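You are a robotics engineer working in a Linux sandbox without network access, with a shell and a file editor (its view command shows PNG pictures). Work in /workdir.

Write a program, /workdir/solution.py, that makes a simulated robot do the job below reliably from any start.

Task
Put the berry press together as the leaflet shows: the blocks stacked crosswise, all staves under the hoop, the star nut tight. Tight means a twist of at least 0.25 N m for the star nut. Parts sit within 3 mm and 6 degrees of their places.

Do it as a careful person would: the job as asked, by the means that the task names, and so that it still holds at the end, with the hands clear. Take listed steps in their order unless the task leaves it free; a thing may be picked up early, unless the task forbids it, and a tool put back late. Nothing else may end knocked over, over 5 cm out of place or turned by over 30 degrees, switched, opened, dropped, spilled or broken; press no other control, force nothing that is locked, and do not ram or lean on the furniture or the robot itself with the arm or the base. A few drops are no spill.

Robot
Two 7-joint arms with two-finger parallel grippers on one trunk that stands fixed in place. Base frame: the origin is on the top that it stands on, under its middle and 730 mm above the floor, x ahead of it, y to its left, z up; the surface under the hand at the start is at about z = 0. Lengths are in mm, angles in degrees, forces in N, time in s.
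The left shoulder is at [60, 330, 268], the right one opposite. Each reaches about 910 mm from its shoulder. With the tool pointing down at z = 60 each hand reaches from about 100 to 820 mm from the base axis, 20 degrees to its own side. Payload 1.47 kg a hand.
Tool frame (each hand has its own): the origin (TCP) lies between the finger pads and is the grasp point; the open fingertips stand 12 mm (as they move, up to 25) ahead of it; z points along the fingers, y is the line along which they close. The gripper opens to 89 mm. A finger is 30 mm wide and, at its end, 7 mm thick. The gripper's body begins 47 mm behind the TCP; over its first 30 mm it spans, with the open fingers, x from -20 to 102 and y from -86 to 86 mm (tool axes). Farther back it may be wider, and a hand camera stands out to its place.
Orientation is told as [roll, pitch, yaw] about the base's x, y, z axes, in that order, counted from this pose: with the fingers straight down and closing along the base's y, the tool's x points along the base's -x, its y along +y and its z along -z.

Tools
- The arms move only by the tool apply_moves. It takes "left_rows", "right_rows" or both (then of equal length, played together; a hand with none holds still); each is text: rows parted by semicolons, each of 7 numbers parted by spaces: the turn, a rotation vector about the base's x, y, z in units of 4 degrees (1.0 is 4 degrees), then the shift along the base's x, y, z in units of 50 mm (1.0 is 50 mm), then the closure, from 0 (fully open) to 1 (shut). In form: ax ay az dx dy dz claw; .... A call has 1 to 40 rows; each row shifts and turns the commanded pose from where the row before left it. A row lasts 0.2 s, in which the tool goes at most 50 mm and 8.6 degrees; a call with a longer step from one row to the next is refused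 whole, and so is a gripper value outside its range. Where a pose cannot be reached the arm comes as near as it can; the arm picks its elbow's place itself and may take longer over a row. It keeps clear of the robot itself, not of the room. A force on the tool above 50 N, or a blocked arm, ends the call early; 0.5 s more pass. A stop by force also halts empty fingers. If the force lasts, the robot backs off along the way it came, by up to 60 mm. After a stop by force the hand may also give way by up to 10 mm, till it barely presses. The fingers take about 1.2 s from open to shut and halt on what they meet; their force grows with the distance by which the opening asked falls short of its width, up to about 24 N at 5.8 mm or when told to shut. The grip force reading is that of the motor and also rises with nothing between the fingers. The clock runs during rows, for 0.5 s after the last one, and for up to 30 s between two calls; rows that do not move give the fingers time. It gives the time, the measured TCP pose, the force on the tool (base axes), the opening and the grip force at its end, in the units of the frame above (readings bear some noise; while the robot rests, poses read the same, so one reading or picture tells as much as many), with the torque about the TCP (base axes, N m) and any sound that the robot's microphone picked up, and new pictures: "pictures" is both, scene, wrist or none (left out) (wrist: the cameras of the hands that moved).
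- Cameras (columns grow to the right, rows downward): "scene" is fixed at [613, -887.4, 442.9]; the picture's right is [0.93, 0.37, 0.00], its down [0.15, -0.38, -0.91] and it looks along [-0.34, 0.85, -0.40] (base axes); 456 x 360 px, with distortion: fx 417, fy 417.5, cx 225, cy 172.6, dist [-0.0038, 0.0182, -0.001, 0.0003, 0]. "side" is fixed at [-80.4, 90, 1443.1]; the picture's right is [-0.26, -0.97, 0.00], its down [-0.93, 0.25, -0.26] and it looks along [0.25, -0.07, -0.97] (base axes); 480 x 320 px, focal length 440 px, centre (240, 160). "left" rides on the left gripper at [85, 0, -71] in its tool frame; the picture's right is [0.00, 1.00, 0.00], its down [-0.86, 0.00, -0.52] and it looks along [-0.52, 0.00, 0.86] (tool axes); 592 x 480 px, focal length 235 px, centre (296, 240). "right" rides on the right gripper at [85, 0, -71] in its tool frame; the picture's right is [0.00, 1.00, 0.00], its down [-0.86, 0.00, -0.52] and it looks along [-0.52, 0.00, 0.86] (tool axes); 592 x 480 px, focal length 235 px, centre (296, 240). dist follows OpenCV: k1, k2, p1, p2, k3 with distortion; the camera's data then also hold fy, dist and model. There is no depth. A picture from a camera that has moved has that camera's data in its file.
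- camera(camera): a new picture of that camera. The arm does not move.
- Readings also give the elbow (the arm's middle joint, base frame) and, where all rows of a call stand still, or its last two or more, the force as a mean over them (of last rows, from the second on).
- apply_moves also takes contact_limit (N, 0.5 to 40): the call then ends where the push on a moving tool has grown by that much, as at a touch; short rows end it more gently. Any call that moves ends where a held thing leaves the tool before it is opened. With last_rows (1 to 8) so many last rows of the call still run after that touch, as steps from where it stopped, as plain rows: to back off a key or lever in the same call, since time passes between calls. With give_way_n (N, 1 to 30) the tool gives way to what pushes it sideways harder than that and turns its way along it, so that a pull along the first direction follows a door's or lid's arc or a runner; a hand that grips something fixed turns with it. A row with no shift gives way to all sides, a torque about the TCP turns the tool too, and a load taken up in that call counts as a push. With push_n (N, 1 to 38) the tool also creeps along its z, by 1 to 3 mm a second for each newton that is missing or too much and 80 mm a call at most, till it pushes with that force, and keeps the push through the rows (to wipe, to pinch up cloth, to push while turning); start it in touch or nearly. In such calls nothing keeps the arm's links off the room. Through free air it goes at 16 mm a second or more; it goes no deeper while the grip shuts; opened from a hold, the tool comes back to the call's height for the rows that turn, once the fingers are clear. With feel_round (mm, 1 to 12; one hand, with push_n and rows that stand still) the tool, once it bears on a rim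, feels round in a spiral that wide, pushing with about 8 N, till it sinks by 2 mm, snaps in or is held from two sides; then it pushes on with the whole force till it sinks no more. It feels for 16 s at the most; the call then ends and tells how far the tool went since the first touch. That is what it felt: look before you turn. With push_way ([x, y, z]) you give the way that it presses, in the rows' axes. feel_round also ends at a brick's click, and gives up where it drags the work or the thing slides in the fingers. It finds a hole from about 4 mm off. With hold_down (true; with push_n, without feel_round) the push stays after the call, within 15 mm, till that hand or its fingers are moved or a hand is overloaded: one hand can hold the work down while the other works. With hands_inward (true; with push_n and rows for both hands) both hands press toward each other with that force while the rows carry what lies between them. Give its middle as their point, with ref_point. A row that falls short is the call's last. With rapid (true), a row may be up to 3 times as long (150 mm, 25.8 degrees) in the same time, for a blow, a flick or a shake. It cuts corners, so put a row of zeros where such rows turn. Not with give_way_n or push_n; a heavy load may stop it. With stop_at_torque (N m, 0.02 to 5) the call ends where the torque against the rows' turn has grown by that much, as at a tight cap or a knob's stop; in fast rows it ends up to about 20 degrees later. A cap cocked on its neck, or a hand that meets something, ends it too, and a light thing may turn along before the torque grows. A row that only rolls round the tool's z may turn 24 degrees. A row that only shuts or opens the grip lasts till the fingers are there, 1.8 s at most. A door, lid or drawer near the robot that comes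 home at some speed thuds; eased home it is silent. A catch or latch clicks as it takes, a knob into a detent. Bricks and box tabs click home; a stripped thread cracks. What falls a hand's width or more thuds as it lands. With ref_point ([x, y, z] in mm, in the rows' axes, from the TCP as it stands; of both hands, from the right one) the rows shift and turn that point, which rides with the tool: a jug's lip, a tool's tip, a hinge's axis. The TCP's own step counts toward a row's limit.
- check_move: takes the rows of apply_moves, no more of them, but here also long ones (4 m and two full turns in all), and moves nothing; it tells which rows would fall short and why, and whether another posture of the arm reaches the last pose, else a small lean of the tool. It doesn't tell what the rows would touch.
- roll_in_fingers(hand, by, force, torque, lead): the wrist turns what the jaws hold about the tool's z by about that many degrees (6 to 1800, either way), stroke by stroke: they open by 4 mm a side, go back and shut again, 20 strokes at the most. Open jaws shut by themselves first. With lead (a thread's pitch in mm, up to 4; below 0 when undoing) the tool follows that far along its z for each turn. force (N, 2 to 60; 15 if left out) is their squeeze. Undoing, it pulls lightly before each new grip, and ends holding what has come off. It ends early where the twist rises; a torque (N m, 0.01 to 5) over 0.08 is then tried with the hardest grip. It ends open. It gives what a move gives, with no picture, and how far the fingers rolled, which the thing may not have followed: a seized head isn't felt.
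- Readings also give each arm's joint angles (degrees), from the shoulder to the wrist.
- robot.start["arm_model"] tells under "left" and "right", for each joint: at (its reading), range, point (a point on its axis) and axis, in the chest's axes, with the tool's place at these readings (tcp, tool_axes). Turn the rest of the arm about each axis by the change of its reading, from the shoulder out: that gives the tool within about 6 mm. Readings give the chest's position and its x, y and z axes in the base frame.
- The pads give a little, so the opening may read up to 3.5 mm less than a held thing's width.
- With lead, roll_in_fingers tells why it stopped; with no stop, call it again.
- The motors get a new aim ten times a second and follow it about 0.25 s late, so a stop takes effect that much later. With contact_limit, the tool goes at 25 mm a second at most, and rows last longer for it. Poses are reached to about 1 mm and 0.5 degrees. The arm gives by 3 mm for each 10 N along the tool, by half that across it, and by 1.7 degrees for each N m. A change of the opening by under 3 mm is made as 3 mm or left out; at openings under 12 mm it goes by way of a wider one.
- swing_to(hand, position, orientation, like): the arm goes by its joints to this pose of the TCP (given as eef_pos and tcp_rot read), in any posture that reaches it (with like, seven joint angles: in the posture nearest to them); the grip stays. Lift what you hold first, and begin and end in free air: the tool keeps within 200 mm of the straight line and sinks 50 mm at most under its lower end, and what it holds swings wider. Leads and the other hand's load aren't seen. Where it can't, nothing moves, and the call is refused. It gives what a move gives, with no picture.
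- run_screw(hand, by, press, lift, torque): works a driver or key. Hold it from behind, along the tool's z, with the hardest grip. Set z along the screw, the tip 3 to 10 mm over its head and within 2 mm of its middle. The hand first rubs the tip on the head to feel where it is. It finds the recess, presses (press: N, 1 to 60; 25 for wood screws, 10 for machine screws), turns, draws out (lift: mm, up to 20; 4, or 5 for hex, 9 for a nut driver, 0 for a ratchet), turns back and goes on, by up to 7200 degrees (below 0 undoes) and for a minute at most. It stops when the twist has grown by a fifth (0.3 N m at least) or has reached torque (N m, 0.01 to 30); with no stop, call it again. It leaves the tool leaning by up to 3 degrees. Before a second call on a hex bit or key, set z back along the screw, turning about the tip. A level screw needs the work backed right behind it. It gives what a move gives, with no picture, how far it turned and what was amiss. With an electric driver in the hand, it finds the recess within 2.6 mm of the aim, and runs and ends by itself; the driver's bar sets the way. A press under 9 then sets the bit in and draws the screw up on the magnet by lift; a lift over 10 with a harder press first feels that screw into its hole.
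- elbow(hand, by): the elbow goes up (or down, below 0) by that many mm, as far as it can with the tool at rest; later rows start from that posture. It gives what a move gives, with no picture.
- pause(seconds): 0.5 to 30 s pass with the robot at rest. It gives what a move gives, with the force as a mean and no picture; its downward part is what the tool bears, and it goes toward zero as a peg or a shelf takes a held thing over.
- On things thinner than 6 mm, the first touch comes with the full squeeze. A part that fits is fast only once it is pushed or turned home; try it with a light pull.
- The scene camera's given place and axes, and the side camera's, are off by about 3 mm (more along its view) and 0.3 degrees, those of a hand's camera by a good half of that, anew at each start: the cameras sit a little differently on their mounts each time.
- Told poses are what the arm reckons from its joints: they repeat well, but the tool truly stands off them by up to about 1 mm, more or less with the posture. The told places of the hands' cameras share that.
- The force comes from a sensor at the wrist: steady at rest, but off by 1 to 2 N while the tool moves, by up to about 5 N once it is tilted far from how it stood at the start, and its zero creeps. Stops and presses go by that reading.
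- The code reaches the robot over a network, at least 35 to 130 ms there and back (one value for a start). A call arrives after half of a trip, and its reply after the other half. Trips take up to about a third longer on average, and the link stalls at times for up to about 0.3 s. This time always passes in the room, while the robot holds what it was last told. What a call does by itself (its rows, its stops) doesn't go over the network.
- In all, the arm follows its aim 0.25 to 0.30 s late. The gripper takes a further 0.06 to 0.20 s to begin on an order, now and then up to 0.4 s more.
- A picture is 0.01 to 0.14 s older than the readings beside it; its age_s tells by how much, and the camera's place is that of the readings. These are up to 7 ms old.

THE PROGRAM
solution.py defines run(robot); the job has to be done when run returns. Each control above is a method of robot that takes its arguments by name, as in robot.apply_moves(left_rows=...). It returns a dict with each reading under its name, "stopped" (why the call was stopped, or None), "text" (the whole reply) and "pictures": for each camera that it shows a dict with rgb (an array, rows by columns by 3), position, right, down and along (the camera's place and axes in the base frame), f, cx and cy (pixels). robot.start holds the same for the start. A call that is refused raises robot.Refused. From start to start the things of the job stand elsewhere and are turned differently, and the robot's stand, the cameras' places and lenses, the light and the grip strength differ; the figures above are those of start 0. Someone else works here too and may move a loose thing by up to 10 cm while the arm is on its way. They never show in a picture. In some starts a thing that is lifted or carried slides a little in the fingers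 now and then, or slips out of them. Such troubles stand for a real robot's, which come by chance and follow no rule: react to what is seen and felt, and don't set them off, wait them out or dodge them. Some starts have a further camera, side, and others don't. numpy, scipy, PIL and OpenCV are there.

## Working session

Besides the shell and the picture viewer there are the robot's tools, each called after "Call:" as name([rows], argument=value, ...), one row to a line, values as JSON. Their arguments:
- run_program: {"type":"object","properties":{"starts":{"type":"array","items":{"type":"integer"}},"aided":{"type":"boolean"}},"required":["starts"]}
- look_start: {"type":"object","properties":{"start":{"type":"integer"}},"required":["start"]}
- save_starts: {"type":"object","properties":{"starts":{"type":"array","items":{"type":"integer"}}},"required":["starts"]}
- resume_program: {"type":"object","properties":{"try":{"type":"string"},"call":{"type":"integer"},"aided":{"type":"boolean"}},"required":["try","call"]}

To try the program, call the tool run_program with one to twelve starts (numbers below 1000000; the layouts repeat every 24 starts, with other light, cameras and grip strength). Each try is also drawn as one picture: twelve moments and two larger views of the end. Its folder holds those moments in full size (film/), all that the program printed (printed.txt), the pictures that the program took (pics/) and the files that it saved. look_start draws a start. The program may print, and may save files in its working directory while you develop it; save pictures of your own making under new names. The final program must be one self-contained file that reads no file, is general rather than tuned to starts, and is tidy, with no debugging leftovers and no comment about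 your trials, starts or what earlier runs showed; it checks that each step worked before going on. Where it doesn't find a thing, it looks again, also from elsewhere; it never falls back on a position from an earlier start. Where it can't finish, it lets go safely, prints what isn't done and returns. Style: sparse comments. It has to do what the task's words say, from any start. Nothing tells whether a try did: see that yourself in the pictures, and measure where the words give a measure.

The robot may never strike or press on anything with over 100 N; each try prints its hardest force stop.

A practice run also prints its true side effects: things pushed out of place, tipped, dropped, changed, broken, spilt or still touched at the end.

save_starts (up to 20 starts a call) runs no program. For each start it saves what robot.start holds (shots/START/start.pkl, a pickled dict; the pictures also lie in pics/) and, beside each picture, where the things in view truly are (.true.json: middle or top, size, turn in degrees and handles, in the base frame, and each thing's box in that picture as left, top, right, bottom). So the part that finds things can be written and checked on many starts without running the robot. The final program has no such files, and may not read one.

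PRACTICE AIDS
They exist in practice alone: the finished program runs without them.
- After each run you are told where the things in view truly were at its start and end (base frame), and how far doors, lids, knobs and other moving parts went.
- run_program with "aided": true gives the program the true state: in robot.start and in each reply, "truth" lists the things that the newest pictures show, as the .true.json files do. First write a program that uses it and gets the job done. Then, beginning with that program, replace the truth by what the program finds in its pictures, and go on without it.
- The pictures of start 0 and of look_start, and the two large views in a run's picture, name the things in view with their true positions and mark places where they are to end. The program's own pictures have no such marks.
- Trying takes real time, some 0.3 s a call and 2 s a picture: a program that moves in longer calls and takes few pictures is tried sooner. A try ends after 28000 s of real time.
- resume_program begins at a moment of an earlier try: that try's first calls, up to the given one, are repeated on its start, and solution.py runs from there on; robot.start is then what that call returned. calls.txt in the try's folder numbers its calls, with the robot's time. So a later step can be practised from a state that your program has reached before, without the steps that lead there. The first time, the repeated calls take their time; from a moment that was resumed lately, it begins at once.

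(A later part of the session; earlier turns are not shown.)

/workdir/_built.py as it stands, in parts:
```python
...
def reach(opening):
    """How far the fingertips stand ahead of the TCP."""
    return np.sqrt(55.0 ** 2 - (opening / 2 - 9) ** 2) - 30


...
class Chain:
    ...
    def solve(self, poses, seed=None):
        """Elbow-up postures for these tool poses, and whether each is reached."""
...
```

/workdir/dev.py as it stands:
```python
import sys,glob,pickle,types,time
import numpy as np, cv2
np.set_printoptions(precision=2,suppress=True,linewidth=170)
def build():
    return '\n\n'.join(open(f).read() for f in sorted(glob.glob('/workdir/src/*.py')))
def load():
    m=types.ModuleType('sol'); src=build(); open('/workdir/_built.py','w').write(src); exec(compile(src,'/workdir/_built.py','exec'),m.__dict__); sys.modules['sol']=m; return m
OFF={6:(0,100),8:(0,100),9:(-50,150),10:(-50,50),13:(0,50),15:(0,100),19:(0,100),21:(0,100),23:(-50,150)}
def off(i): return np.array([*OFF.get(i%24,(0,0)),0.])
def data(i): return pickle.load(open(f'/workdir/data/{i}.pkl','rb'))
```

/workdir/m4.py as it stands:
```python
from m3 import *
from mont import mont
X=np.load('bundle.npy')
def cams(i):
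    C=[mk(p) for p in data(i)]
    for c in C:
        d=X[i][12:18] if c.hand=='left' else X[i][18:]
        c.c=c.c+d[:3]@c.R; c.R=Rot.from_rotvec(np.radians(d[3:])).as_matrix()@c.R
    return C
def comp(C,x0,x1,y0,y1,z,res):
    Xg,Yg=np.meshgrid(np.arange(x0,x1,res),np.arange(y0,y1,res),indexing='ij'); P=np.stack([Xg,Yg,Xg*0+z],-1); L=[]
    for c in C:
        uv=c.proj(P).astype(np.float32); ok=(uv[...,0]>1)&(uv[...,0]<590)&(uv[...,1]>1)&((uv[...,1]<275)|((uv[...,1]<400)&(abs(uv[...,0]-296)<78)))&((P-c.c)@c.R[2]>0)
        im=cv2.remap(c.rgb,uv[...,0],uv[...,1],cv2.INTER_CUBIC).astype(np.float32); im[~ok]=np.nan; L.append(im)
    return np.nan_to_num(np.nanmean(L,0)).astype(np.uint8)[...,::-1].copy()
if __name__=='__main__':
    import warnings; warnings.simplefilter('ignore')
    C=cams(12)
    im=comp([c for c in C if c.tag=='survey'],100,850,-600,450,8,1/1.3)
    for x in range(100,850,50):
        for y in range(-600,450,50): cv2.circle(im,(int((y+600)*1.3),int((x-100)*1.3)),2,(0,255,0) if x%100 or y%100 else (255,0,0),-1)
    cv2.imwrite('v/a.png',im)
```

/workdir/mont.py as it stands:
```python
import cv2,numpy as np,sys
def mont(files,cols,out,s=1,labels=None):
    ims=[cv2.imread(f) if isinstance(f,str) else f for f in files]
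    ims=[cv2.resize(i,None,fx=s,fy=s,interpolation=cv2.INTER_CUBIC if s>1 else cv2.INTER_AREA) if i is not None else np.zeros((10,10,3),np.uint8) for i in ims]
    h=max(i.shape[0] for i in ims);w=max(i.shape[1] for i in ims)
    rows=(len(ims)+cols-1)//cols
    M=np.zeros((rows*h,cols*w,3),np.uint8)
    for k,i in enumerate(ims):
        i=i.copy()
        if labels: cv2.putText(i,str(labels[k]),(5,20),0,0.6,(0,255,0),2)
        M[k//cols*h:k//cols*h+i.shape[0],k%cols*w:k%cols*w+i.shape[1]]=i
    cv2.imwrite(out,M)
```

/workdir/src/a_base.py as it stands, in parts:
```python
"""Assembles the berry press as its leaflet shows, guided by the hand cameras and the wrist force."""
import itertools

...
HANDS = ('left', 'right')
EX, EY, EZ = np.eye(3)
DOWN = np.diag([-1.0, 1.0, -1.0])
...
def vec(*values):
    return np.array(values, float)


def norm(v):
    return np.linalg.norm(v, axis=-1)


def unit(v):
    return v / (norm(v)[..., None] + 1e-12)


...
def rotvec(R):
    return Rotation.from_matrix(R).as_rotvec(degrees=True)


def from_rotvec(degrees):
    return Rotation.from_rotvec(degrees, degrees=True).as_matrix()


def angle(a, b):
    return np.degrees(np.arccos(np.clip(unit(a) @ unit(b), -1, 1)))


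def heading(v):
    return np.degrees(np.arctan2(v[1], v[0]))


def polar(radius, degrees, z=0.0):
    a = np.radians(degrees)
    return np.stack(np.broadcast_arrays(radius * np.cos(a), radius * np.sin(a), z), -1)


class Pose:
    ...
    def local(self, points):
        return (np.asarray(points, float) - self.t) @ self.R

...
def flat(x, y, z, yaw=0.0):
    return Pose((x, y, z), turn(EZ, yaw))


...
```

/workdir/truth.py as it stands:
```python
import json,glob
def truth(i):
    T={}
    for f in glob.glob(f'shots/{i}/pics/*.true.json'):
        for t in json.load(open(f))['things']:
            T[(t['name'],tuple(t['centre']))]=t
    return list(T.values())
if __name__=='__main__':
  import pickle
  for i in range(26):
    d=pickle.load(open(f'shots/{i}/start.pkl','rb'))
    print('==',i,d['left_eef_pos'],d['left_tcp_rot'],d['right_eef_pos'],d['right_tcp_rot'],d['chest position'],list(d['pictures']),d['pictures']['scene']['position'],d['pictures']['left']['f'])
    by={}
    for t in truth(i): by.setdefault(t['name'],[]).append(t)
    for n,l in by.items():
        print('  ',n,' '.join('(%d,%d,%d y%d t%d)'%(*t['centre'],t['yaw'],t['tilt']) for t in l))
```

Call:
resume_program(try="019_start0", call=196, aided=true)

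```text
start 0: the program ran to its end; ended at 483 s after 16 calls; force stops 0; side effects: press nut is still touched; picture: runs/020_start0/film.png
truly, at the start (base frame, mm): round strainer middle [360.0, 110.0, 18.0], turned -90.0 degrees; half pressing plate middle [391.0, 260.0, 16.0], turned -90.0 degrees; half pressing plate middle [287.0, 314.0, 16.0], turned -15.0 degrees; press block middle [190.0, 344.0, 21.0], turned 106.0 degrees; press block middle [154.0, 72.0, 18.0], turned -163.0 degrees; press block middle [152.0, -274.0, 18.0], turned -5.0 degrees; press block middle [158.0, -414.0, 18.0], turned 37.0 degrees; red thrust disc middle [377.0, -260.0, 13.0], turned 7.0 degrees; basket stave middle [553.0, 81.0, 10.0], turned -94.0 degrees; basket stave middle [466.0, 19.0, 58.0], turned -119.0 degrees; basket stave middle [537.0, 248.0, 50.0], turned 159.0 degrees; basket stave middle [542.0, 160.0, 50.0], turned 17.0 degrees; basket stave middle [434.0, 364.0, 50.0], turned 122.0 degrees; basket stave middle [504.0, -102.0, 58.0], turned 34.0 degrees; basket stave middle [482.0, -152.0, 58.0], turned -26.0 degrees; basket stave middle [548.0, -265.0, 6.0], turned -26.0 degrees
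truly, at the end (base frame, mm): round strainer middle [340.0, -74.0, 45.0], turned -98.0 degrees; half pressing plate middle [366.0, -74.0, 48.0], turned -89.0 degrees; half pressing plate middle [313.0, -74.0, 48.0], turned 90.0 degrees; press block middle [338.0, -52.0, 69.0], turned 180.0 degrees; press block middle [340.0, -100.0, 69.0], turned -180.0 degrees; press block middle [362.0, -75.0, 95.0], turned 90.0 degrees; press block middle [317.0, -76.0, 95.0], turned -90.0 degrees; red thrust disc middle [341.0, -76.0, 113.0], turned 7.0 degrees; basket stave middle [553.0, 81.0, 10.0], turned -94.0 degrees; basket stave middle [466.0, 19.0, 58.0], turned -119.0 degrees; basket stave middle [537.0, 248.0, 50.0], turned 159.0 degrees; basket stave middle [542.0, 160.0, 50.0], turned 17.0 degrees; basket stave middle [434.0, 364.0, 50.0], turned 122.0 degrees; basket stave middle [504.0, -102.0, 58.0], turned 34.0 degrees; basket stave middle [482.0, -152.0, 58.0], turned -26.0 degrees; basket stave middle [548.0, -265.0, 6.0], turned -26.0 degrees
```

```bash
cd /workdir; cut -c1-400 runs/020_start0/log.txt; tail -1 runs/020_start0/calls.txt; python -c "
from mont import mont
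import cv2
n='w0 w1 w2 w5'.split()
mont([cv2.imread('runs/020_start0/%s.png'%k)[120:340,196:396] for k in n],4,'v/a.png',2,n)"
```

```text
roll t350.3 [340.  -75.1 178.9] [ 0.5  0.3 18.9] F [0.2 0.1 0.1] T [-0.01  0.04  0.  ] op 65.0 0.2 
[('stopped', None), ('time', 350.3), ('right_mean force', [0.28, 0.19, -0.25]), ('right_opening', 65.0), ('right_grasp_force', 0.2), ('fingers rolled', 900.0), ('strokes', 6)]
   truth red thrust disc [341.0, -75.0, 113.0] 7.0 0 [108.0, 118.0]
roll t414.4 [339.9 -75.2 175. ] [ 0.1 -0.5 18.8] F [0.2 0.3 0. ] T [-0.04  0.05  0.  ] op 65.0 0.1 
[('stopped', None), ('time', 414.4), ('right_mean force', [0.69, 0.38, -0.1]), ('right_opening', 65.0), ('right_grasp_force', 0.1), ('fingers rolled', 900.0), ('strokes', 6)]
   truth red thrust disc [340.0, -76.0, 113.0] 7.0 0 [108.0, 118.0]
roll t451.0 [341.5 -74.7 174.2] [  -0.1    0.8 -168.7] F [0.1 0.  0.2] T [ 0.    0.03 -0.01] op 65.0 0.0 the twist at the wrist rose to the torque asked for
[('stopped', 'the twist at the wrist rose to the torque asked for'), ('time', 451.0), ('right_mean force', [0.26, 0.19, 0.19]), ('right_opening', 65.0), ('right_grasp_force', 0.0), ('fingers rolled', 231.0), ('strokes', 4)]
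   truth red thrust disc [341.0, -76.0, 113.0] 7.0 0 [108.0, 118.0]
roll t463.8 [342.3 -74.6 174.3] [   0.     0.8 -172.4] F [ 0.  -0.2  0.1] T [0.03 0.02 0.  ] op 65.0 0.1 the twist at the wrist rose to the torque asked for
[('stopped', 'the twist at the wrist rose to the torque asked for'), ('time', 463.8), ('right_mean force', [0.18, -0.06, 0.12]), ('right_opening', 65.0), ('right_grasp_force', 0.1), ('fingers rolled', 1.0), ('strokes', 2)]
   truth red thrust disc [341.0, -76.0, 113.0] 7.0 0 [108.0, 118.0]
roll t476.9 [342.6 -74.6 174.3] [   0.1    0.9 -173.4] F [ 0.2 -0.1  0.1] T [ 0.02  0.03 -0.01] op 65.0 0.1 the twist at the wrist rose to the torque asked for
[('stopped', 'the twist at the wrist rose to the torque asked for'), ('time', 476.9), ('right_mean force', [0.14, 0.03, 0.12]), ('right_opening', 65.0), ('right_grasp_force', 0.1), ('fingers rolled', 0.0), ('strokes', 2)]
   truth red thrust disc [341.0, -76.0, 113.0] 7.0 0 [108.0, 118.0]
shut t479.0 [342.6 -74.6 174.3] [   0.1    0.9 -173.4] F [0.3 0.  0.3] T [ 0.02  0.07 -0.03] op 43.3 23.8 
turn t480.1 [342.7 -74.6 174.3] [   0.1    0.9 -174. ] F [0.4 0.2 0.3] T [ 0.01  0.06 -0.1 ] op 43.7 23.8 stopped in row 3 (right hand): the torque grew by the amount asked; the commanded pose is now the measured one
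turn t481.1 [342.8 -74.6 174.3] [   0.1    0.9 -174.6] F [0.5 0.2 0.2] T [ 0.03  0.   -0.06] op 43.7 23.5 stopped in row 3 (right hand): the torque grew by the amount asked; the commanded pose is now the measured one
turn t482.2 [342.5 -74.6 174.4] [   0.1    0.9 -174.9] F [ 0.2 -0.2  0.6] T [-0.04  0.06  0.01] op 43.7 23.9 stopped in row 3 (right hand): the torque grew by the amount asked; the commanded pose is now the measured one
turn t483.2 [342.6 -74.6 174.4] [   0.1    0.9 -175.2] F [ 0.3 -0.4  0.5] T [-0.03  0.07  0.14] op 43.7 23.8 stopped in row 3 (right hand): the torque grew by the amount asked; the commanded pose is now the measured one
212 483.3 s camera
```

View /workdir/v/a.png

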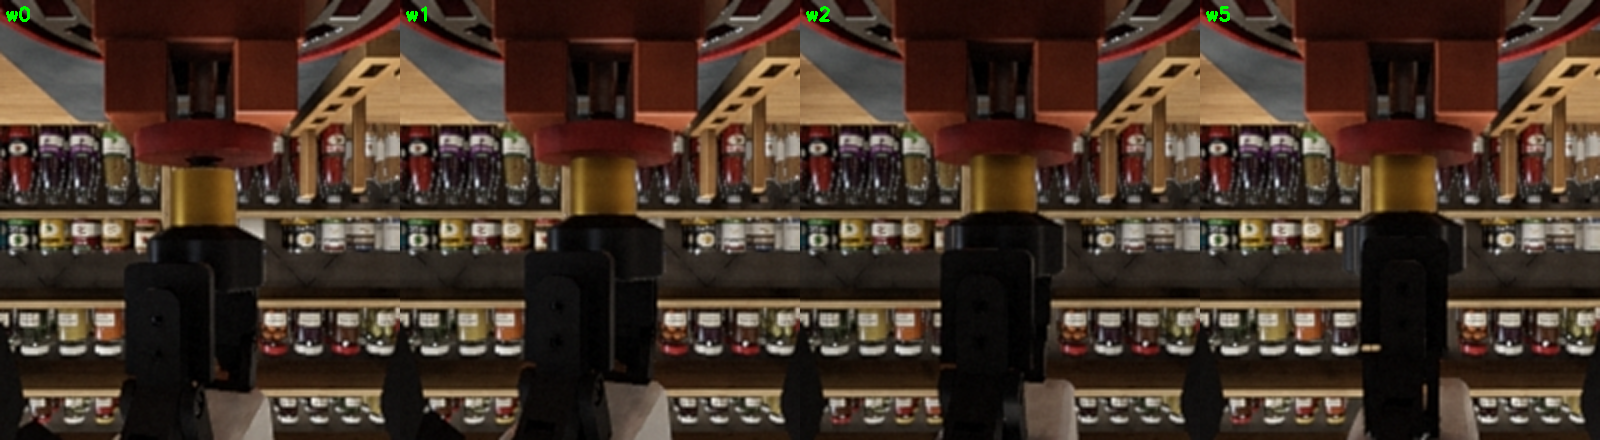

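```bash
cd /workdir
python - <<'EOF'
from m4 import *
import warnings; warnings.simplefilter('ignore')
Cs=cams(0)
im=comp([c for c in Cs if c.tag=='press'],200,450,-185,35,49.5,.25)
for x in range(200,450,10):
    for y in range(-185,35,10): cv2.circle(im,(int((y+185)*4),int((x-200)*4)),1,(0,255,0),-1)
cv2.imwrite('v/a.png',im[:400])
EOF
```

```text
(no output)
```

View /workdir/v/a.png

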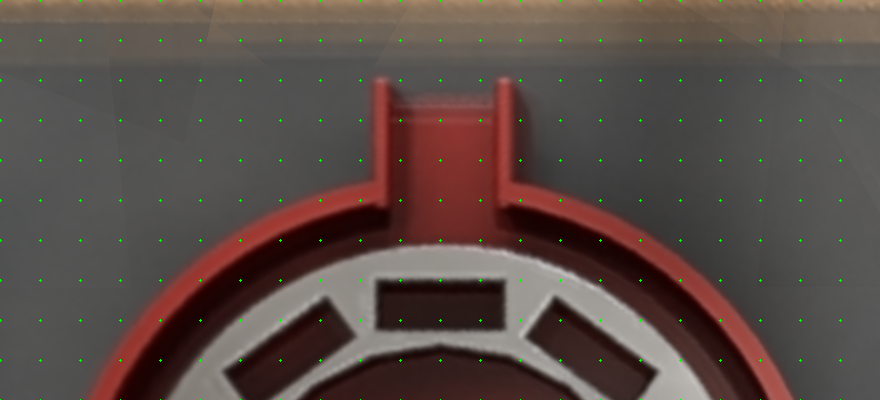

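```bash
cd /workdir; cat > src/c_shapes.py <<'EOF'
# ---------------------------------------------------------------- shapes

MAT = 8.0
SLOT_RADIUS, SLOT_FLOOR, RING_TOP, SPINDLE_TOP = 64.0, 28.2, 43.0, 125.3


class Shape:
    """A thing's edges (to see it), skin points (to keep clear of it) and inner boxes (which hide others)."""

    def __init__(self, name, count=1):
        self.name, self.count = name, count
        self.points, self.tangents, self.skin = np.empty((3, 0, 3))
        self.faces, self.solids = np.empty((2, 0, 2, 3))

    def line(self, start, end, faces, step):
        count = max(1, round(norm(end - start) / step))
        self.points = np.r_[self.points, start + np.outer((np.arange(count) + 0.5) / count, end - start)]
        self.tangents = np.r_[self.tangents, [unit(end - start)] * count]
        self.faces = np.r_[self.faces, [faces] * count]

    def outline(self, corners, z, step=6.0, up=EZ, closed=True):
        """A level edge that runs with the material on its left."""
        corners = corners + z * EZ
        for a, b in list(zip(corners, np.roll(corners, -1, 0)))[:None if closed else -1]:
            outward = unit(np.cross(b - a, EZ))
            self.line(a, b, (up, outward), step)
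        return self

    def pad(self, corners, low, high, step=4.0):
        """Skin on the walls and the top of a convex prism."""
        middle = corners.mean(0)
        rim = np.concatenate([np.linspace(a, b, int(norm(b - a) / step) + 1, endpoint=False)
                              for a, b in zip(corners, np.roll(corners, -1, 0))])
        walls = [rim + z * EZ for z in np.linspace(low, high, int((high - low) / step / 1.5) + 2)]
        rings = np.linspace(0, 1, int(norm(rim - middle).min() / step / 2) + 1, endpoint=False)
        top = [middle + share * (rim[::2] - middle) + high * EZ for share in rings]
        self.skin = np.concatenate([self.skin, *walls, *top])
        return self

    def solid(self, half_x, half_y, low, high, y=0.0):
        self.solids = np.r_[self.solids, [[(0, y, (low + high) / 2), (half_x, half_y, (high - low) / 2)]]]
        return self

    def box(self, size, step=7.0, skin_step=4.0):
        self.half = x, y, z = vec(*size) / 2
        corners = oblong(x, y)
        self.outline(corners, z, step).outline(corners, -z, step, up=-EZ)
        for corner in corners:
            self.line(corner - z * EZ, corner + z * EZ, np.diag(np.sign(corner))[:2], step)
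        return self.pad(corners, -z, z, skin_step).solid(x, y, -z, z)


def oblong(x, y):
    return vec((x, y, 0), (-x, y, 0), (-x, -y, 0), (x, -y, 0))


def circle(radius, first=0.0, last=360.0, step=5.0):
    count = max(12, int(np.radians(abs(last - first)) * radius / step))
    return polar(radius, np.linspace(first, last, count, endpoint=abs(last - first) < 360))


def make_press():
    press = Shape('base')
    press.outline(circle(79.1, step=8), RING_TOP, 8).outline(polar(54.2, np.arange(360, 0, -18)), RING_TOP, 9)
    for k in range(10):
        slot = flat(0, 0, 0, 36 * k)(oblong(6.35, 15.9)[::-1] + SLOT_RADIUS * EX)
        press.outline(slot, RING_TOP, 7)
    press.outline(circle(97.2, -168, 168, 8), 41.2, 8, closed=False)
    press.outline(circle(91.7, 168, -168, 8), 41.2, 8, closed=False)
    for side in (-1, 1):
        wall = oblong(12, 2) + vec(-109, 15.5 * side, 0)
        press.outline(wall, 41.2, 4).pad(wall, 25, 42)
    press.outline(circle(4.8), SPINDLE_TOP).pad(circle(5), 40, SPINDLE_TOP).pad(circle(97), 10, RING_TOP)
    return press.solid(68, 68, 15, SLOT_FLOOR)


def make_plate():
    arc = circle(50.7, 1, 179)
    notch = vec((-14.9, 0.7, 0), (-5.7, 12.15, 0), (5.7, 12.15, 0), (14.9, 0.7, 0))
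    outline = np.r_[arc, notch]
    return Shape('half plate', 2).outline(outline, 16).outline(outline, 0, 7, up=-EZ).pad(arc, 0, 16).solid(32, 12, 0, 16, 25)


def make_nut():
    angles = np.arange(0, 360, 7.5)
    lobes = polar(22.9 + 1.83 * np.cos(np.radians(6 * angles)), angles)
    nut = Shape('star nut').outline(lobes, 46).outline(lobes, 30.5, up=-EZ).outline(circle(13, step=4), 0, up=-EZ)
    return nut.pad(lobes, 28, 47).pad(circle(13), 0, 28).solid(15, 15, 28, 47)


def make_rack():
    rack = Shape('rack', 2).box((270, 32, 20), 10)
    for k in range(-2, 3):
        rack.outline(oblong(16.5, 6.7)[::-1] + 54 * k * EX, 10, 8)
    return rack


PRESS, PLATE, NUT, RACK = make_press(), make_plate(), make_nut(), make_rack()
STRAINER = Shape('strainer').outline(circle(52), 3).outline(circle(10.6, step=3), 19).outline(circle(6.1)[::-1], 19)
STRAINER.pad(circle(52), 0, 3).pad(circle(10.6), 3, 19).solid(36, 36, 0, 3)
DISC = Shape('thrust disc').outline(circle(29, step=3), 10).outline(circle(29, step=4), 0, up=-EZ)
DISC.outline(circle(8)[::-1], 10).pad(circle(29), 0, 10).solid(20, 20, 0, 10)
HOOP = Shape('hoop').outline(circle(77.6), 18).outline(circle(56.5)[::-1], 18).outline(circle(77.6, step=8), 0, 8, up=-EZ)
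HOOP.skin = np.concatenate([circle(r) + z * EZ for r, z in ((77.6, 0), (77.6, 9), (77.6, 18), (67, 18), (56.5, 18))])
BLOCK = Shape('block', 4).box((74, 22, 26), 6)
STAVE = Shape('stave', 10).box((31, 12, 100), 6)
BOARD = Shape('leaflet').box((420, 305, 4), 12, 10)
BOARD_SLOPE = 60.0
UNDERLAY = Shape('mat').outline(oblong(163.5, 419), MAT, 15)


class Thing:
    def __init__(self, shape, pose, score=0.0):
        self.shape, self.pose, self.score = shape, pose, score

    @property
    def skin(self):
        return self.pose(self.shape.skin)

    @property
    def middle(self):
        return self.pose(self.shape.skin.mean(0))


def hand_boxes(opening):
    """Middles and half sizes of the boxes that enclose the gripper; the first four are the fingers."""
    gap, tip = opening / 2, reach(opening)
    spans = [((-15, side * gap, tip - back), (15, side * (gap + thick), tip - front))
             for front, back, thick in ((0, 10, 7), (10, 40, 12)) for side in (-1, 1)]
    spans += [((-15, side * min(gap, 20), -60), (15, side * (gap + thick), tip - front))
              for front, thick in ((40, 24), (55, 41)) for side in (-1, 1)]
    spans += [((-20, -53, -62), (20, 53, -47)), ((-27, -53, -85), (27, 53, -62)), ((-38, -53, -160), (38, 53, -85)),
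              ((-58, -18, -115), (-35, 18, -80)), ((70, -15, -98), (104, 15, -60)), ((35, -8, -125), (85, 8, -85))]
    spans = np.array(spans, float)
    return spans.mean(1), np.abs(spans[:, 1] - spans[:, 0]) / 2


CORNERS = np.array(list(itertools.product((-1, 1), repeat=3)), float)


def hand_corners(opening):
    middles, halves = hand_boxes(opening)
    return middles[:, None] + halves[:, None] * CORNERS
EOF
cat > src/d_vision.py <<'EOF'
# ---------------------------------------------------------------- vision

BINS = 12
NOISE = 4.0


class Mount:
    """How a hand camera sits, against the place that is told for it."""

    SPREAD = vec(1.5, 1.5, 2.5, 0.2, 0.2, 0.2)

    def __init__(self):
        self.error = np.zeros(6)

    @property
    def pose(self):
        return Pose(self.error[:3], from_rotvec(self.error[3:]))


class View:
    def __init__(self, picture, mount, tool, opening):
        self.told = Pose(picture['position'], np.c_[picture['right'], picture['down'], picture['along']])
        self.f, self.centre = picture['f'], vec(picture['cx'], picture['cy']) - 0.5
        self.mount, self.tool = mount, tool
        self.rgb = np.ascontiguousarray(picture['rgb'])
        self.free = self.past_gripper(opening)

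    @property
    def pose(self):
        return self.told @ self.mount.pose

    def project(self, points):
        p = self.pose.local(points)
        return self.centre + self.f * p[..., :2] / np.maximum(p[..., 2:], 1)

    def rays(self, pixels):
        return np.c_[(pixels - self.centre) / self.f, np.ones(len(pixels))] @ self.pose.R.T

    def past_gripper(self, opening):
        free = np.zeros(self.rgb.shape[:2], np.uint8)
        free[3:-3, 3:-3] = 1
        for corners in hand_corners(opening)[:10]:
            hull = cv2.convexHull(self.project(self.tool(corners)).round().astype(np.int32))
            cv2.fillConvexPoly(free, hull, 0)
        return cv2.erode(free, np.ones((5, 5), np.uint8)).astype(bool)

    @functools.cached_property
    def image(self):
        return cv2.GaussianBlur(self.rgb.astype(np.float32), (0, 0), 0.6)

    @functools.cached_property
    def edges(self):
        """For each direction, how much an edge is at or near each pixel."""
        image = cv2.GaussianBlur(self.image, (0, 0), 0.6)
        gx, gy = (cv2.Scharr(image, cv2.CV_32F, k, 1 - k, scale=1 / 32) for k in (1, 0))
        xx, yy, xy = (cv2.GaussianBlur(v.sum(2), (0, 0), 0.6) for v in (gx * gx, gy * gy, gx * gy))
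        across, power = np.arctan2(2 * xy, xx - yy) / 2, np.hypot(2 * xy, xx - yy)
        v, u = np.indices(power.shape, np.float32)
        ridge = power / (power + NOISE ** 2)
        for side in (-1, 1):
            ridge *= power >= cv2.remap(power, u + side * np.cos(across), v + side * np.sin(across), cv2.INTER_LINEAR)
        maps = []
        for k in range(BINS):
            thin = (255 * ridge * np.sin(across - k * np.pi / BINS) ** 16).astype(np.uint8)
            for share in (0.95, 0.7, 0.5):
                thin = np.maximum(thin, cv2.convertScaleAbs(cv2.dilate(thin, np.ones((3, 3), np.uint8)), alpha=share))
            maps.append(thin)
        return np.array(maps)

    @functools.cached_property
    def segments(self):
        """Straight edges, each as the rays through its two ends."""
        found = [cv2.createLineSegmentDetector(quant=1.2).detect(self.rgb[..., k].copy())[0] for k in (0, 1)]
        ends = np.concatenate([f.reshape(-1, 2, 2) for f in found if f is not None] + [np.empty((0, 2, 2))])
        u, v = ends.mean(1).astype(int).T
        ends = ends[(norm(ends[:, 0] - ends[:, 1]) > 18) & self.free[v, u]]
        twin = np.triu(np.abs(ends[:, None] - ends).max((2, 3)) < 2.5, 1).any(0)
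        return self.rays(ends[~twin].reshape(-1, 2)).reshape(-1, 2, 3)


def support(views, points, tangents, faces=None):
    """Edge evidence for these edge elements, summed over the views, and the number of views that show each."""
    total, seen = np.zeros((2, len(points)), np.float32)
    points, tangents = points.astype(np.float32), tangents.astype(np.float32)
    for view in views:
        camera = view.pose
        R, ray = camera.R.astype(np.float32), points - camera.t.astype(np.float32)
        x, y, z = (ray @ R).T
        z = np.maximum(z, 1)
        u, v = x / z * view.f + np.float32(view.centre[0] + 0.5), y / z * view.f + np.float32(view.centre[1] + 0.5)
        rows, columns = view.free.shape
        i = np.flatnonzero((u > 0) & (u < columns) & (v > 0) & (v < rows) & (z < 520))
        i = i[view.free[v[i].astype(int), u[i].astype(int)]]
        if faces is not None:
            i = i[np.einsum('nkj,nj->nk', faces[i], ray[i]).min(1) < 0]
        a, b, c = (tangents[i] @ R).T
        direction = np.arctan2(b - y[i] / z[i] * c, a - x[i] / z[i] * c)
        total[i] += view.edges[np.rint(direction * (BINS / np.pi)).astype(int) % BINS, v[i].astype(int), u[i].astype(int)]
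        seen[i] += 1
    return total / 255, seen


def rough_scores(views, shape, t, R, stride=1):
    pick = slice(None, None, stride)
    scores = []
    for k in range(0, len(t), 2000):
        back = R[k:k + 2000].transpose(0, 2, 1).astype(np.float32)
        points, tangents = shape.points[pick] @ back + t[k:k + 2000, None], shape.tangents[pick] @ back
        faces = shape.faces[pick].reshape(-1, 3).astype(np.float32) @ back
        total, seen = support(views, points.reshape(-1, 3), tangents.reshape(-1, 3), faces.reshape(-1, 2, 3))
        size = points.shape[1]
        scores.append(total.reshape(-1, size).sum(1) / (seen.reshape(-1, size).sum(1) + size / 4))
    return np.concatenate(scores) if scores else np.empty(0)


def hidden(eyes, points, things):
    """Which of the points the things hide from the eye that goes with each."""
    result = np.zeros(len(points), bool)
    for thing in things:
        start, way = thing.pose.local(points), (eyes - points) @ thing.pose.R
        way = np.where(np.abs(way) < 1e-6, 1e-6, way)
        for middle, half in thing.shape.solids:
            a, b = (middle - half - start) / way, (middle + half - start) / way
            near, far = np.minimum(a, b).max(1), np.maximum(a, b).min(1)
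            result |= (near < far) & (far > 0.01) & (near < 1)
    return result


class Match:
    """A thing's edge points that the views should show, and the picture edges found next to them."""

    def __init__(self, thing, views, others=()):
        self.thing, self.views = thing, views
        shape, pose = thing.shape, thing.pose
        points, faces = pose(shape.points), shape.faces @ pose.R.T
        self.cameras = [view.pose for view in views]
        chosen = []
        for k, (view, camera) in enumerate(zip(views, self.cameras)):
            u, v = view.project(points).round().T
            ok = view.free[np.clip(v, 0, view.free.shape[0] - 1).astype(int), np.clip(u, 0, view.free.shape[1] - 1).astype(int)]
            ok &= (np.einsum('nkj,nj->nk', faces, unit(camera.t - points)).max(1) > 0.05) & (norm(camera.t - points) < 600)
            ok &= np.abs(np.sum(unit(camera.t - points) * (shape.tangents @ pose.R.T), 1)) < 0.96
            chosen.append(np.c_[np.full(ok.sum(), k), np.flatnonzero(ok)])
        self.view, self.index = np.concatenate(chosen).T
        eyes = np.array([camera.t for camera in self.cameras])
        near = [o for o in others if o is not thing and norm(o.pose.t - pose.t) < 420]
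        clear = ~hidden(eyes[self.view], points[self.index], near)
        self.view, self.index = self.view[clear], self.index[clear]

    def measure(self, span):
        """Seeks the edges up to span pixels off; sets their offsets, weights and pull on the points."""
        shape, pose = self.thing.shape, self.thing.pose
        R = np.array([camera.R for camera in self.cameras])[self.view]
        f = vec(*(view.f for view in self.views))[self.view, None]
        self.points = pose(shape.points[self.index])
        self.local = p = np.einsum('nj,njk->nk', self.points - np.array([c.t for c in self.cameras])[self.view], R)
        t = np.einsum('nj,njk->nk', shape.tangents[self.index] @ pose.R.T, R)
        xy = p[:, :2] / p[:, 2:]
        along = unit(t[:, :2] - xy * t[:, 2:])
        across = along[:, ::-1] * (-1, 1)
        self.local_pull = np.c_[across, -np.sum(across * xy, 1)] * f / p[:, 2:]
        self.pull = np.einsum('njk,nk->nj', R, self.local_pull)
        steps = np.arange(-int(2 * span) - 4, int(2 * span) + 5) / 2
        spots = f * xy + np.array([view.centre for view in self.views])[self.view]
        grid = spots[:, None, None] + vec(-1.5, 0, 1.5)[:, None, None] * along[:, None, None] + steps[:, None] * across[:, None, None]
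        grid = grid.astype(np.float32)
        patch = np.empty((len(p), 3, len(steps), 3), np.float32)
        for k in np.unique(self.view):
            mine = self.view == k
            strip = cv2.remap(self.views[k].image, grid[mine].reshape(mine.sum(), -1, 2), None, cv2.INTER_LINEAR)
            patch[mine] = strip.reshape(mine.sum(), 3, -1, 3)
        profile = patch.mean(1)
        slope = np.sum(((profile[:, 3:] - profile[:, :-3]) / 1.5) ** 2, 2)
        drift = np.sum(((patch[:, 2] - patch[:, 0]) / 3) ** 2, 2)[:, 2:-3]
        before, peak, after = slope[:, :-2], slope[:, 1:-1], slope[:, 2:]
        offsets = steps[2:-3] + 0.25 + 0.25 * np.clip((after - before) / (2 * peak - before - after + 1e-6), -1, 1)
        quality = peak / (peak + 4 * drift + NOISE ** 2) * ((peak >= before) & (peak > after))
        liking = quality * (peak + 1) ** 0.1 / (1 + (offsets / (0.6 * span)) ** 2)
        best = np.arange(len(p)), liking.argmax(1)
        self.offset, self.quality = offsets[best], quality[best]
        self.weight = self.quality / (1 + (self.offset / (0.4 * span)) ** 2) ** (1 if span > 2.5 else 2)
        self.closeness = (quality / (1 + (offsets / 1.1) ** 4)).max(1)
        return self

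    def jacobian(self):
        return np.c_[self.pull, np.radians(np.cross(self.points - self.thing.pose.t, self.pull))]

    @property
    def score(self):
        return self.closeness.sum() / (len(self.closeness) + 15)

    @property
    def coverage(self):
        return len(self.index) / len(self.thing.shape.points)


ANY = vec(20, 20, 20, 20, 20, 20)
LEVEL = vec(20, 20, 5, 0.01, 0.01, 20)
SLIDING = vec(3, 3, 0.01, 0.01, 0.01, 1)
EDGE_SPREAD = 1.0


def fit(thing, views, others=(), spread=ANY, spans=(6, 6, 4, 4, 3, 2, 2), axes=np.eye(3)):
    """Moves the thing onto its edges, as far as the spread (mm and degrees about the axes) lets it."""
    origin, frame = thing.pose, np.kron(np.eye(2), axes)
    prior = frame @ np.diag(spread ** -2.0) @ frame.T
    for k, span in enumerate(spans):
        if k % 3 == 0:
            match = Match(thing, views, others)
        if len(match.index) < 10:
            break
        J, weight = match.measure(span).jacobian(), match.weight / EDGE_SPREAD ** 2
        moved = np.r_[thing.pose.t - origin.t, rotvec(thing.pose.R @ origin.R.T)]
        step = np.linalg.solve(J.T * weight @ J + prior + 0.02 * np.eye(6), J.T * weight @ match.offset - prior @ moved)
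        thing.pose = Pose(thing.pose.t + step[:3], from_rotvec(step[3:]) @ thing.pose.R)
    return rate(thing, views, others)


def rate(thing, views, others=()):
    match = Match(thing, views, others)
    thing.score = match.measure(2).score if len(match.index) else 0.0
    return match


def calibrate(things, views, others, spreads):
    """Fits the things and the cameras' mounts together."""
    mounts = list({id(view.mount): view.mount for view in views}.values())
    owner = np.array([mounts.index(view.mount) for view in views])
    prior = np.concatenate([Mount.SPREAD] * len(mounts) + spreads) ** -2.0
    for span in (5, 4, 3, 3, 2, 2, 2):
        H, g = np.diag(prior), np.zeros(len(prior))
        g[:6 * len(mounts)] = -prior[:6 * len(mounts)] * np.concatenate([m.error for m in mounts])
        for k, thing in enumerate(things, len(mounts)):
            match = Match(thing, views, others)
            if not len(match.index):
                continue
            J = np.zeros((len(match.index), len(prior)))
            J[:, 6 * k:6 * k + 6] = match.measure(span).jacobian()
            camera = -np.c_[match.local_pull, np.radians(np.cross(match.local, match.local_pull))]
            for m in range(len(mounts)):
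                J[:, 6 * m:6 * m + 6] = camera * (owner[match.view] == m)[:, None]
            H += J.T * match.weight @ J
            g += J.T * match.weight @ match.offset
        steps = np.linalg.solve(H, g).reshape(-1, 6)
        for mount, step in zip(mounts, steps):
            mount.error += step
        for thing, step in zip(things, steps[len(mounts):]):
            thing.pose = Pose(thing.pose.t + step[:3], from_rotvec(step[3:]) @ thing.pose.R)
EOF
sed -i 's/^import itertools/import functools\nimport itertools/' src/a_base.py
cat > vt.py <<'EOF'
import dev,pickle,time,cv2,numpy as np
from mont import mont
S=dev.load(); globals().update({k:v for k,v in S.__dict__.items() if not k.startswith('__')})
from truth import truth
def mkview(p,M):
    tool=Pose(p['pos'],Rotation.from_euler('xyz',p['rot'],degrees=True).as_matrix()@DOWN)
    v=View(p,M[p['hand']],tool,p['opening']); v.tag=p.get('tag'); return v
def views_of(i):
    M={h:Mount() for h in HANDS}
    return [mkview(p,M) for p in dev.data(i)],M
COL={'stave':(0,255,0),'block':(255,255,0),'base':(0,255,255)}
def draw(view,things,s=2,mask=True):
    im=view.rgb[...,::-1].copy()
    if mask: im[~view.free]=(im[~view.free]*.6+(60,0,0)).astype(np.uint8)
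    im=cv2.resize(im,None,fx=s,fy=s,interpolation=cv2.INTER_CUBIC)
    for t in things:
        m=Match(t,[view],things)
        for u,v in view.project(t.pose(t.shape.points[m.index])):
            cv2.circle(im,(int(((u+.5)*s-.5)*16),int(((v+.5)*s-.5)*16)),14,COL.get(t.shape.name,(255,0,255)),-1,cv2.LINE_AA,4)
    return im
def desc(t):
    R=t.pose.R; return '%-11s %s yaw %6.1f tilt %5.1f sc %.2f'%(t.shape.name,t.pose.t.round(1),heading(R[:,0]),angle(R[:,2],EZ),t.score)
EOF
python - <<'EOF'
from vt import *
V,M=views_of(0)
T=[Thing(PRESS,flat(340,-75,8)),Thing(STRAINER,flat(360,110,8)),Thing(DISC,flat(377,-260,8)),Thing(HOOP,flat(350,-391,8)),Thing(NUT,flat(281,-263,8)),Thing(PLATE,flat(391,260,8,-90)@Pose([0,-25.7,0])),Thing(STAVE,flat(542,160,50,17)),Thing(STAVE,flat(466,19,58,-119)),Thing(BLOCK,flat(190,344,21,106)),Thing(RACK,flat(470,193,18,90)),Thing(UNDERLAY,flat(345,-75,0))]
t=time.time(); calibrate(T[:1],V,[],[LEVEL]); print(time.time()-t,[m.error for m in M.values()]); print(np.load('bundle.npy')[0][12:])
for x in T:
    t=time.time(); m=fit(x,V[:18],T); print(desc(x),'cov %.1f'%m.coverage,'%.3f'%(time.time()-t))
t=time.time(); V[0].edges; print(time.time()-t); print(len(V[0].segments),time.time()-t)
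mont([draw(V[k],T) for k in (10,9)],1,'v/a.png')
EOF
```

```text
0.3188631534576416 [array([ 0.79,  1.35,  1.35, -0.31,  0.08,  0.17]), array([ 0.16,  0.94, -1.01,  0.1 , -0.04, -0.08])]
[ 1.    1.09  0.99  0.39 -0.02 -0.21  0.42  0.59 -1.25 -0.02  0.12  0.09]
base        [340.8 -74.7   7.9] yaw   -0.0 tilt   0.1 sc 0.88 cov 8.1 0.126
strainer    [360.8 110.9   7.3] yaw    0.0 tilt   0.5 sc 0.74 cov 11.3 0.052
thrust disc [ 377.7 -259.8    6.9] yaw    0.0 tilt   1.2 sc 0.91 cov 5.9 0.031
hoop        [ 359.6 -391.8    7.1] yaw    0.0 tilt   0.2 sc 0.90 cov 6.3 0.057
star nut    [ 283.6 -262.9    7.3] yaw   -2.0 tilt   3.1 sc 0.51 cov 3.6 0.023
half plate  [366.2 262.5   7.9] yaw  -89.7 tilt   1.7 sc 0.83 cov 5.8 0.031
stave       [543.4 161.4  49.7] yaw   15.2 tilt   0.2 sc 0.58 cov 4.9 0.025
stave       [467.4  20.   57.3] yaw -118.4 tilt   0.5 sc 0.62 cov 5.4 0.026
block       [190.2 345.4  20.1] yaw  105.7 tilt   1.7 sc 0.69 cov 1.6 0.013
rack        [470.7 195.1  18.6] yaw   90.0 tilt   3.2 sc 0.80 cov 5.9 0.048
mat         [346.4 -73.7   0.5] yaw   -0.0 tilt   0.3 sc 0.74 cov 6.0 0.043
0.30230045318603516
376 0.3536393642425537
```

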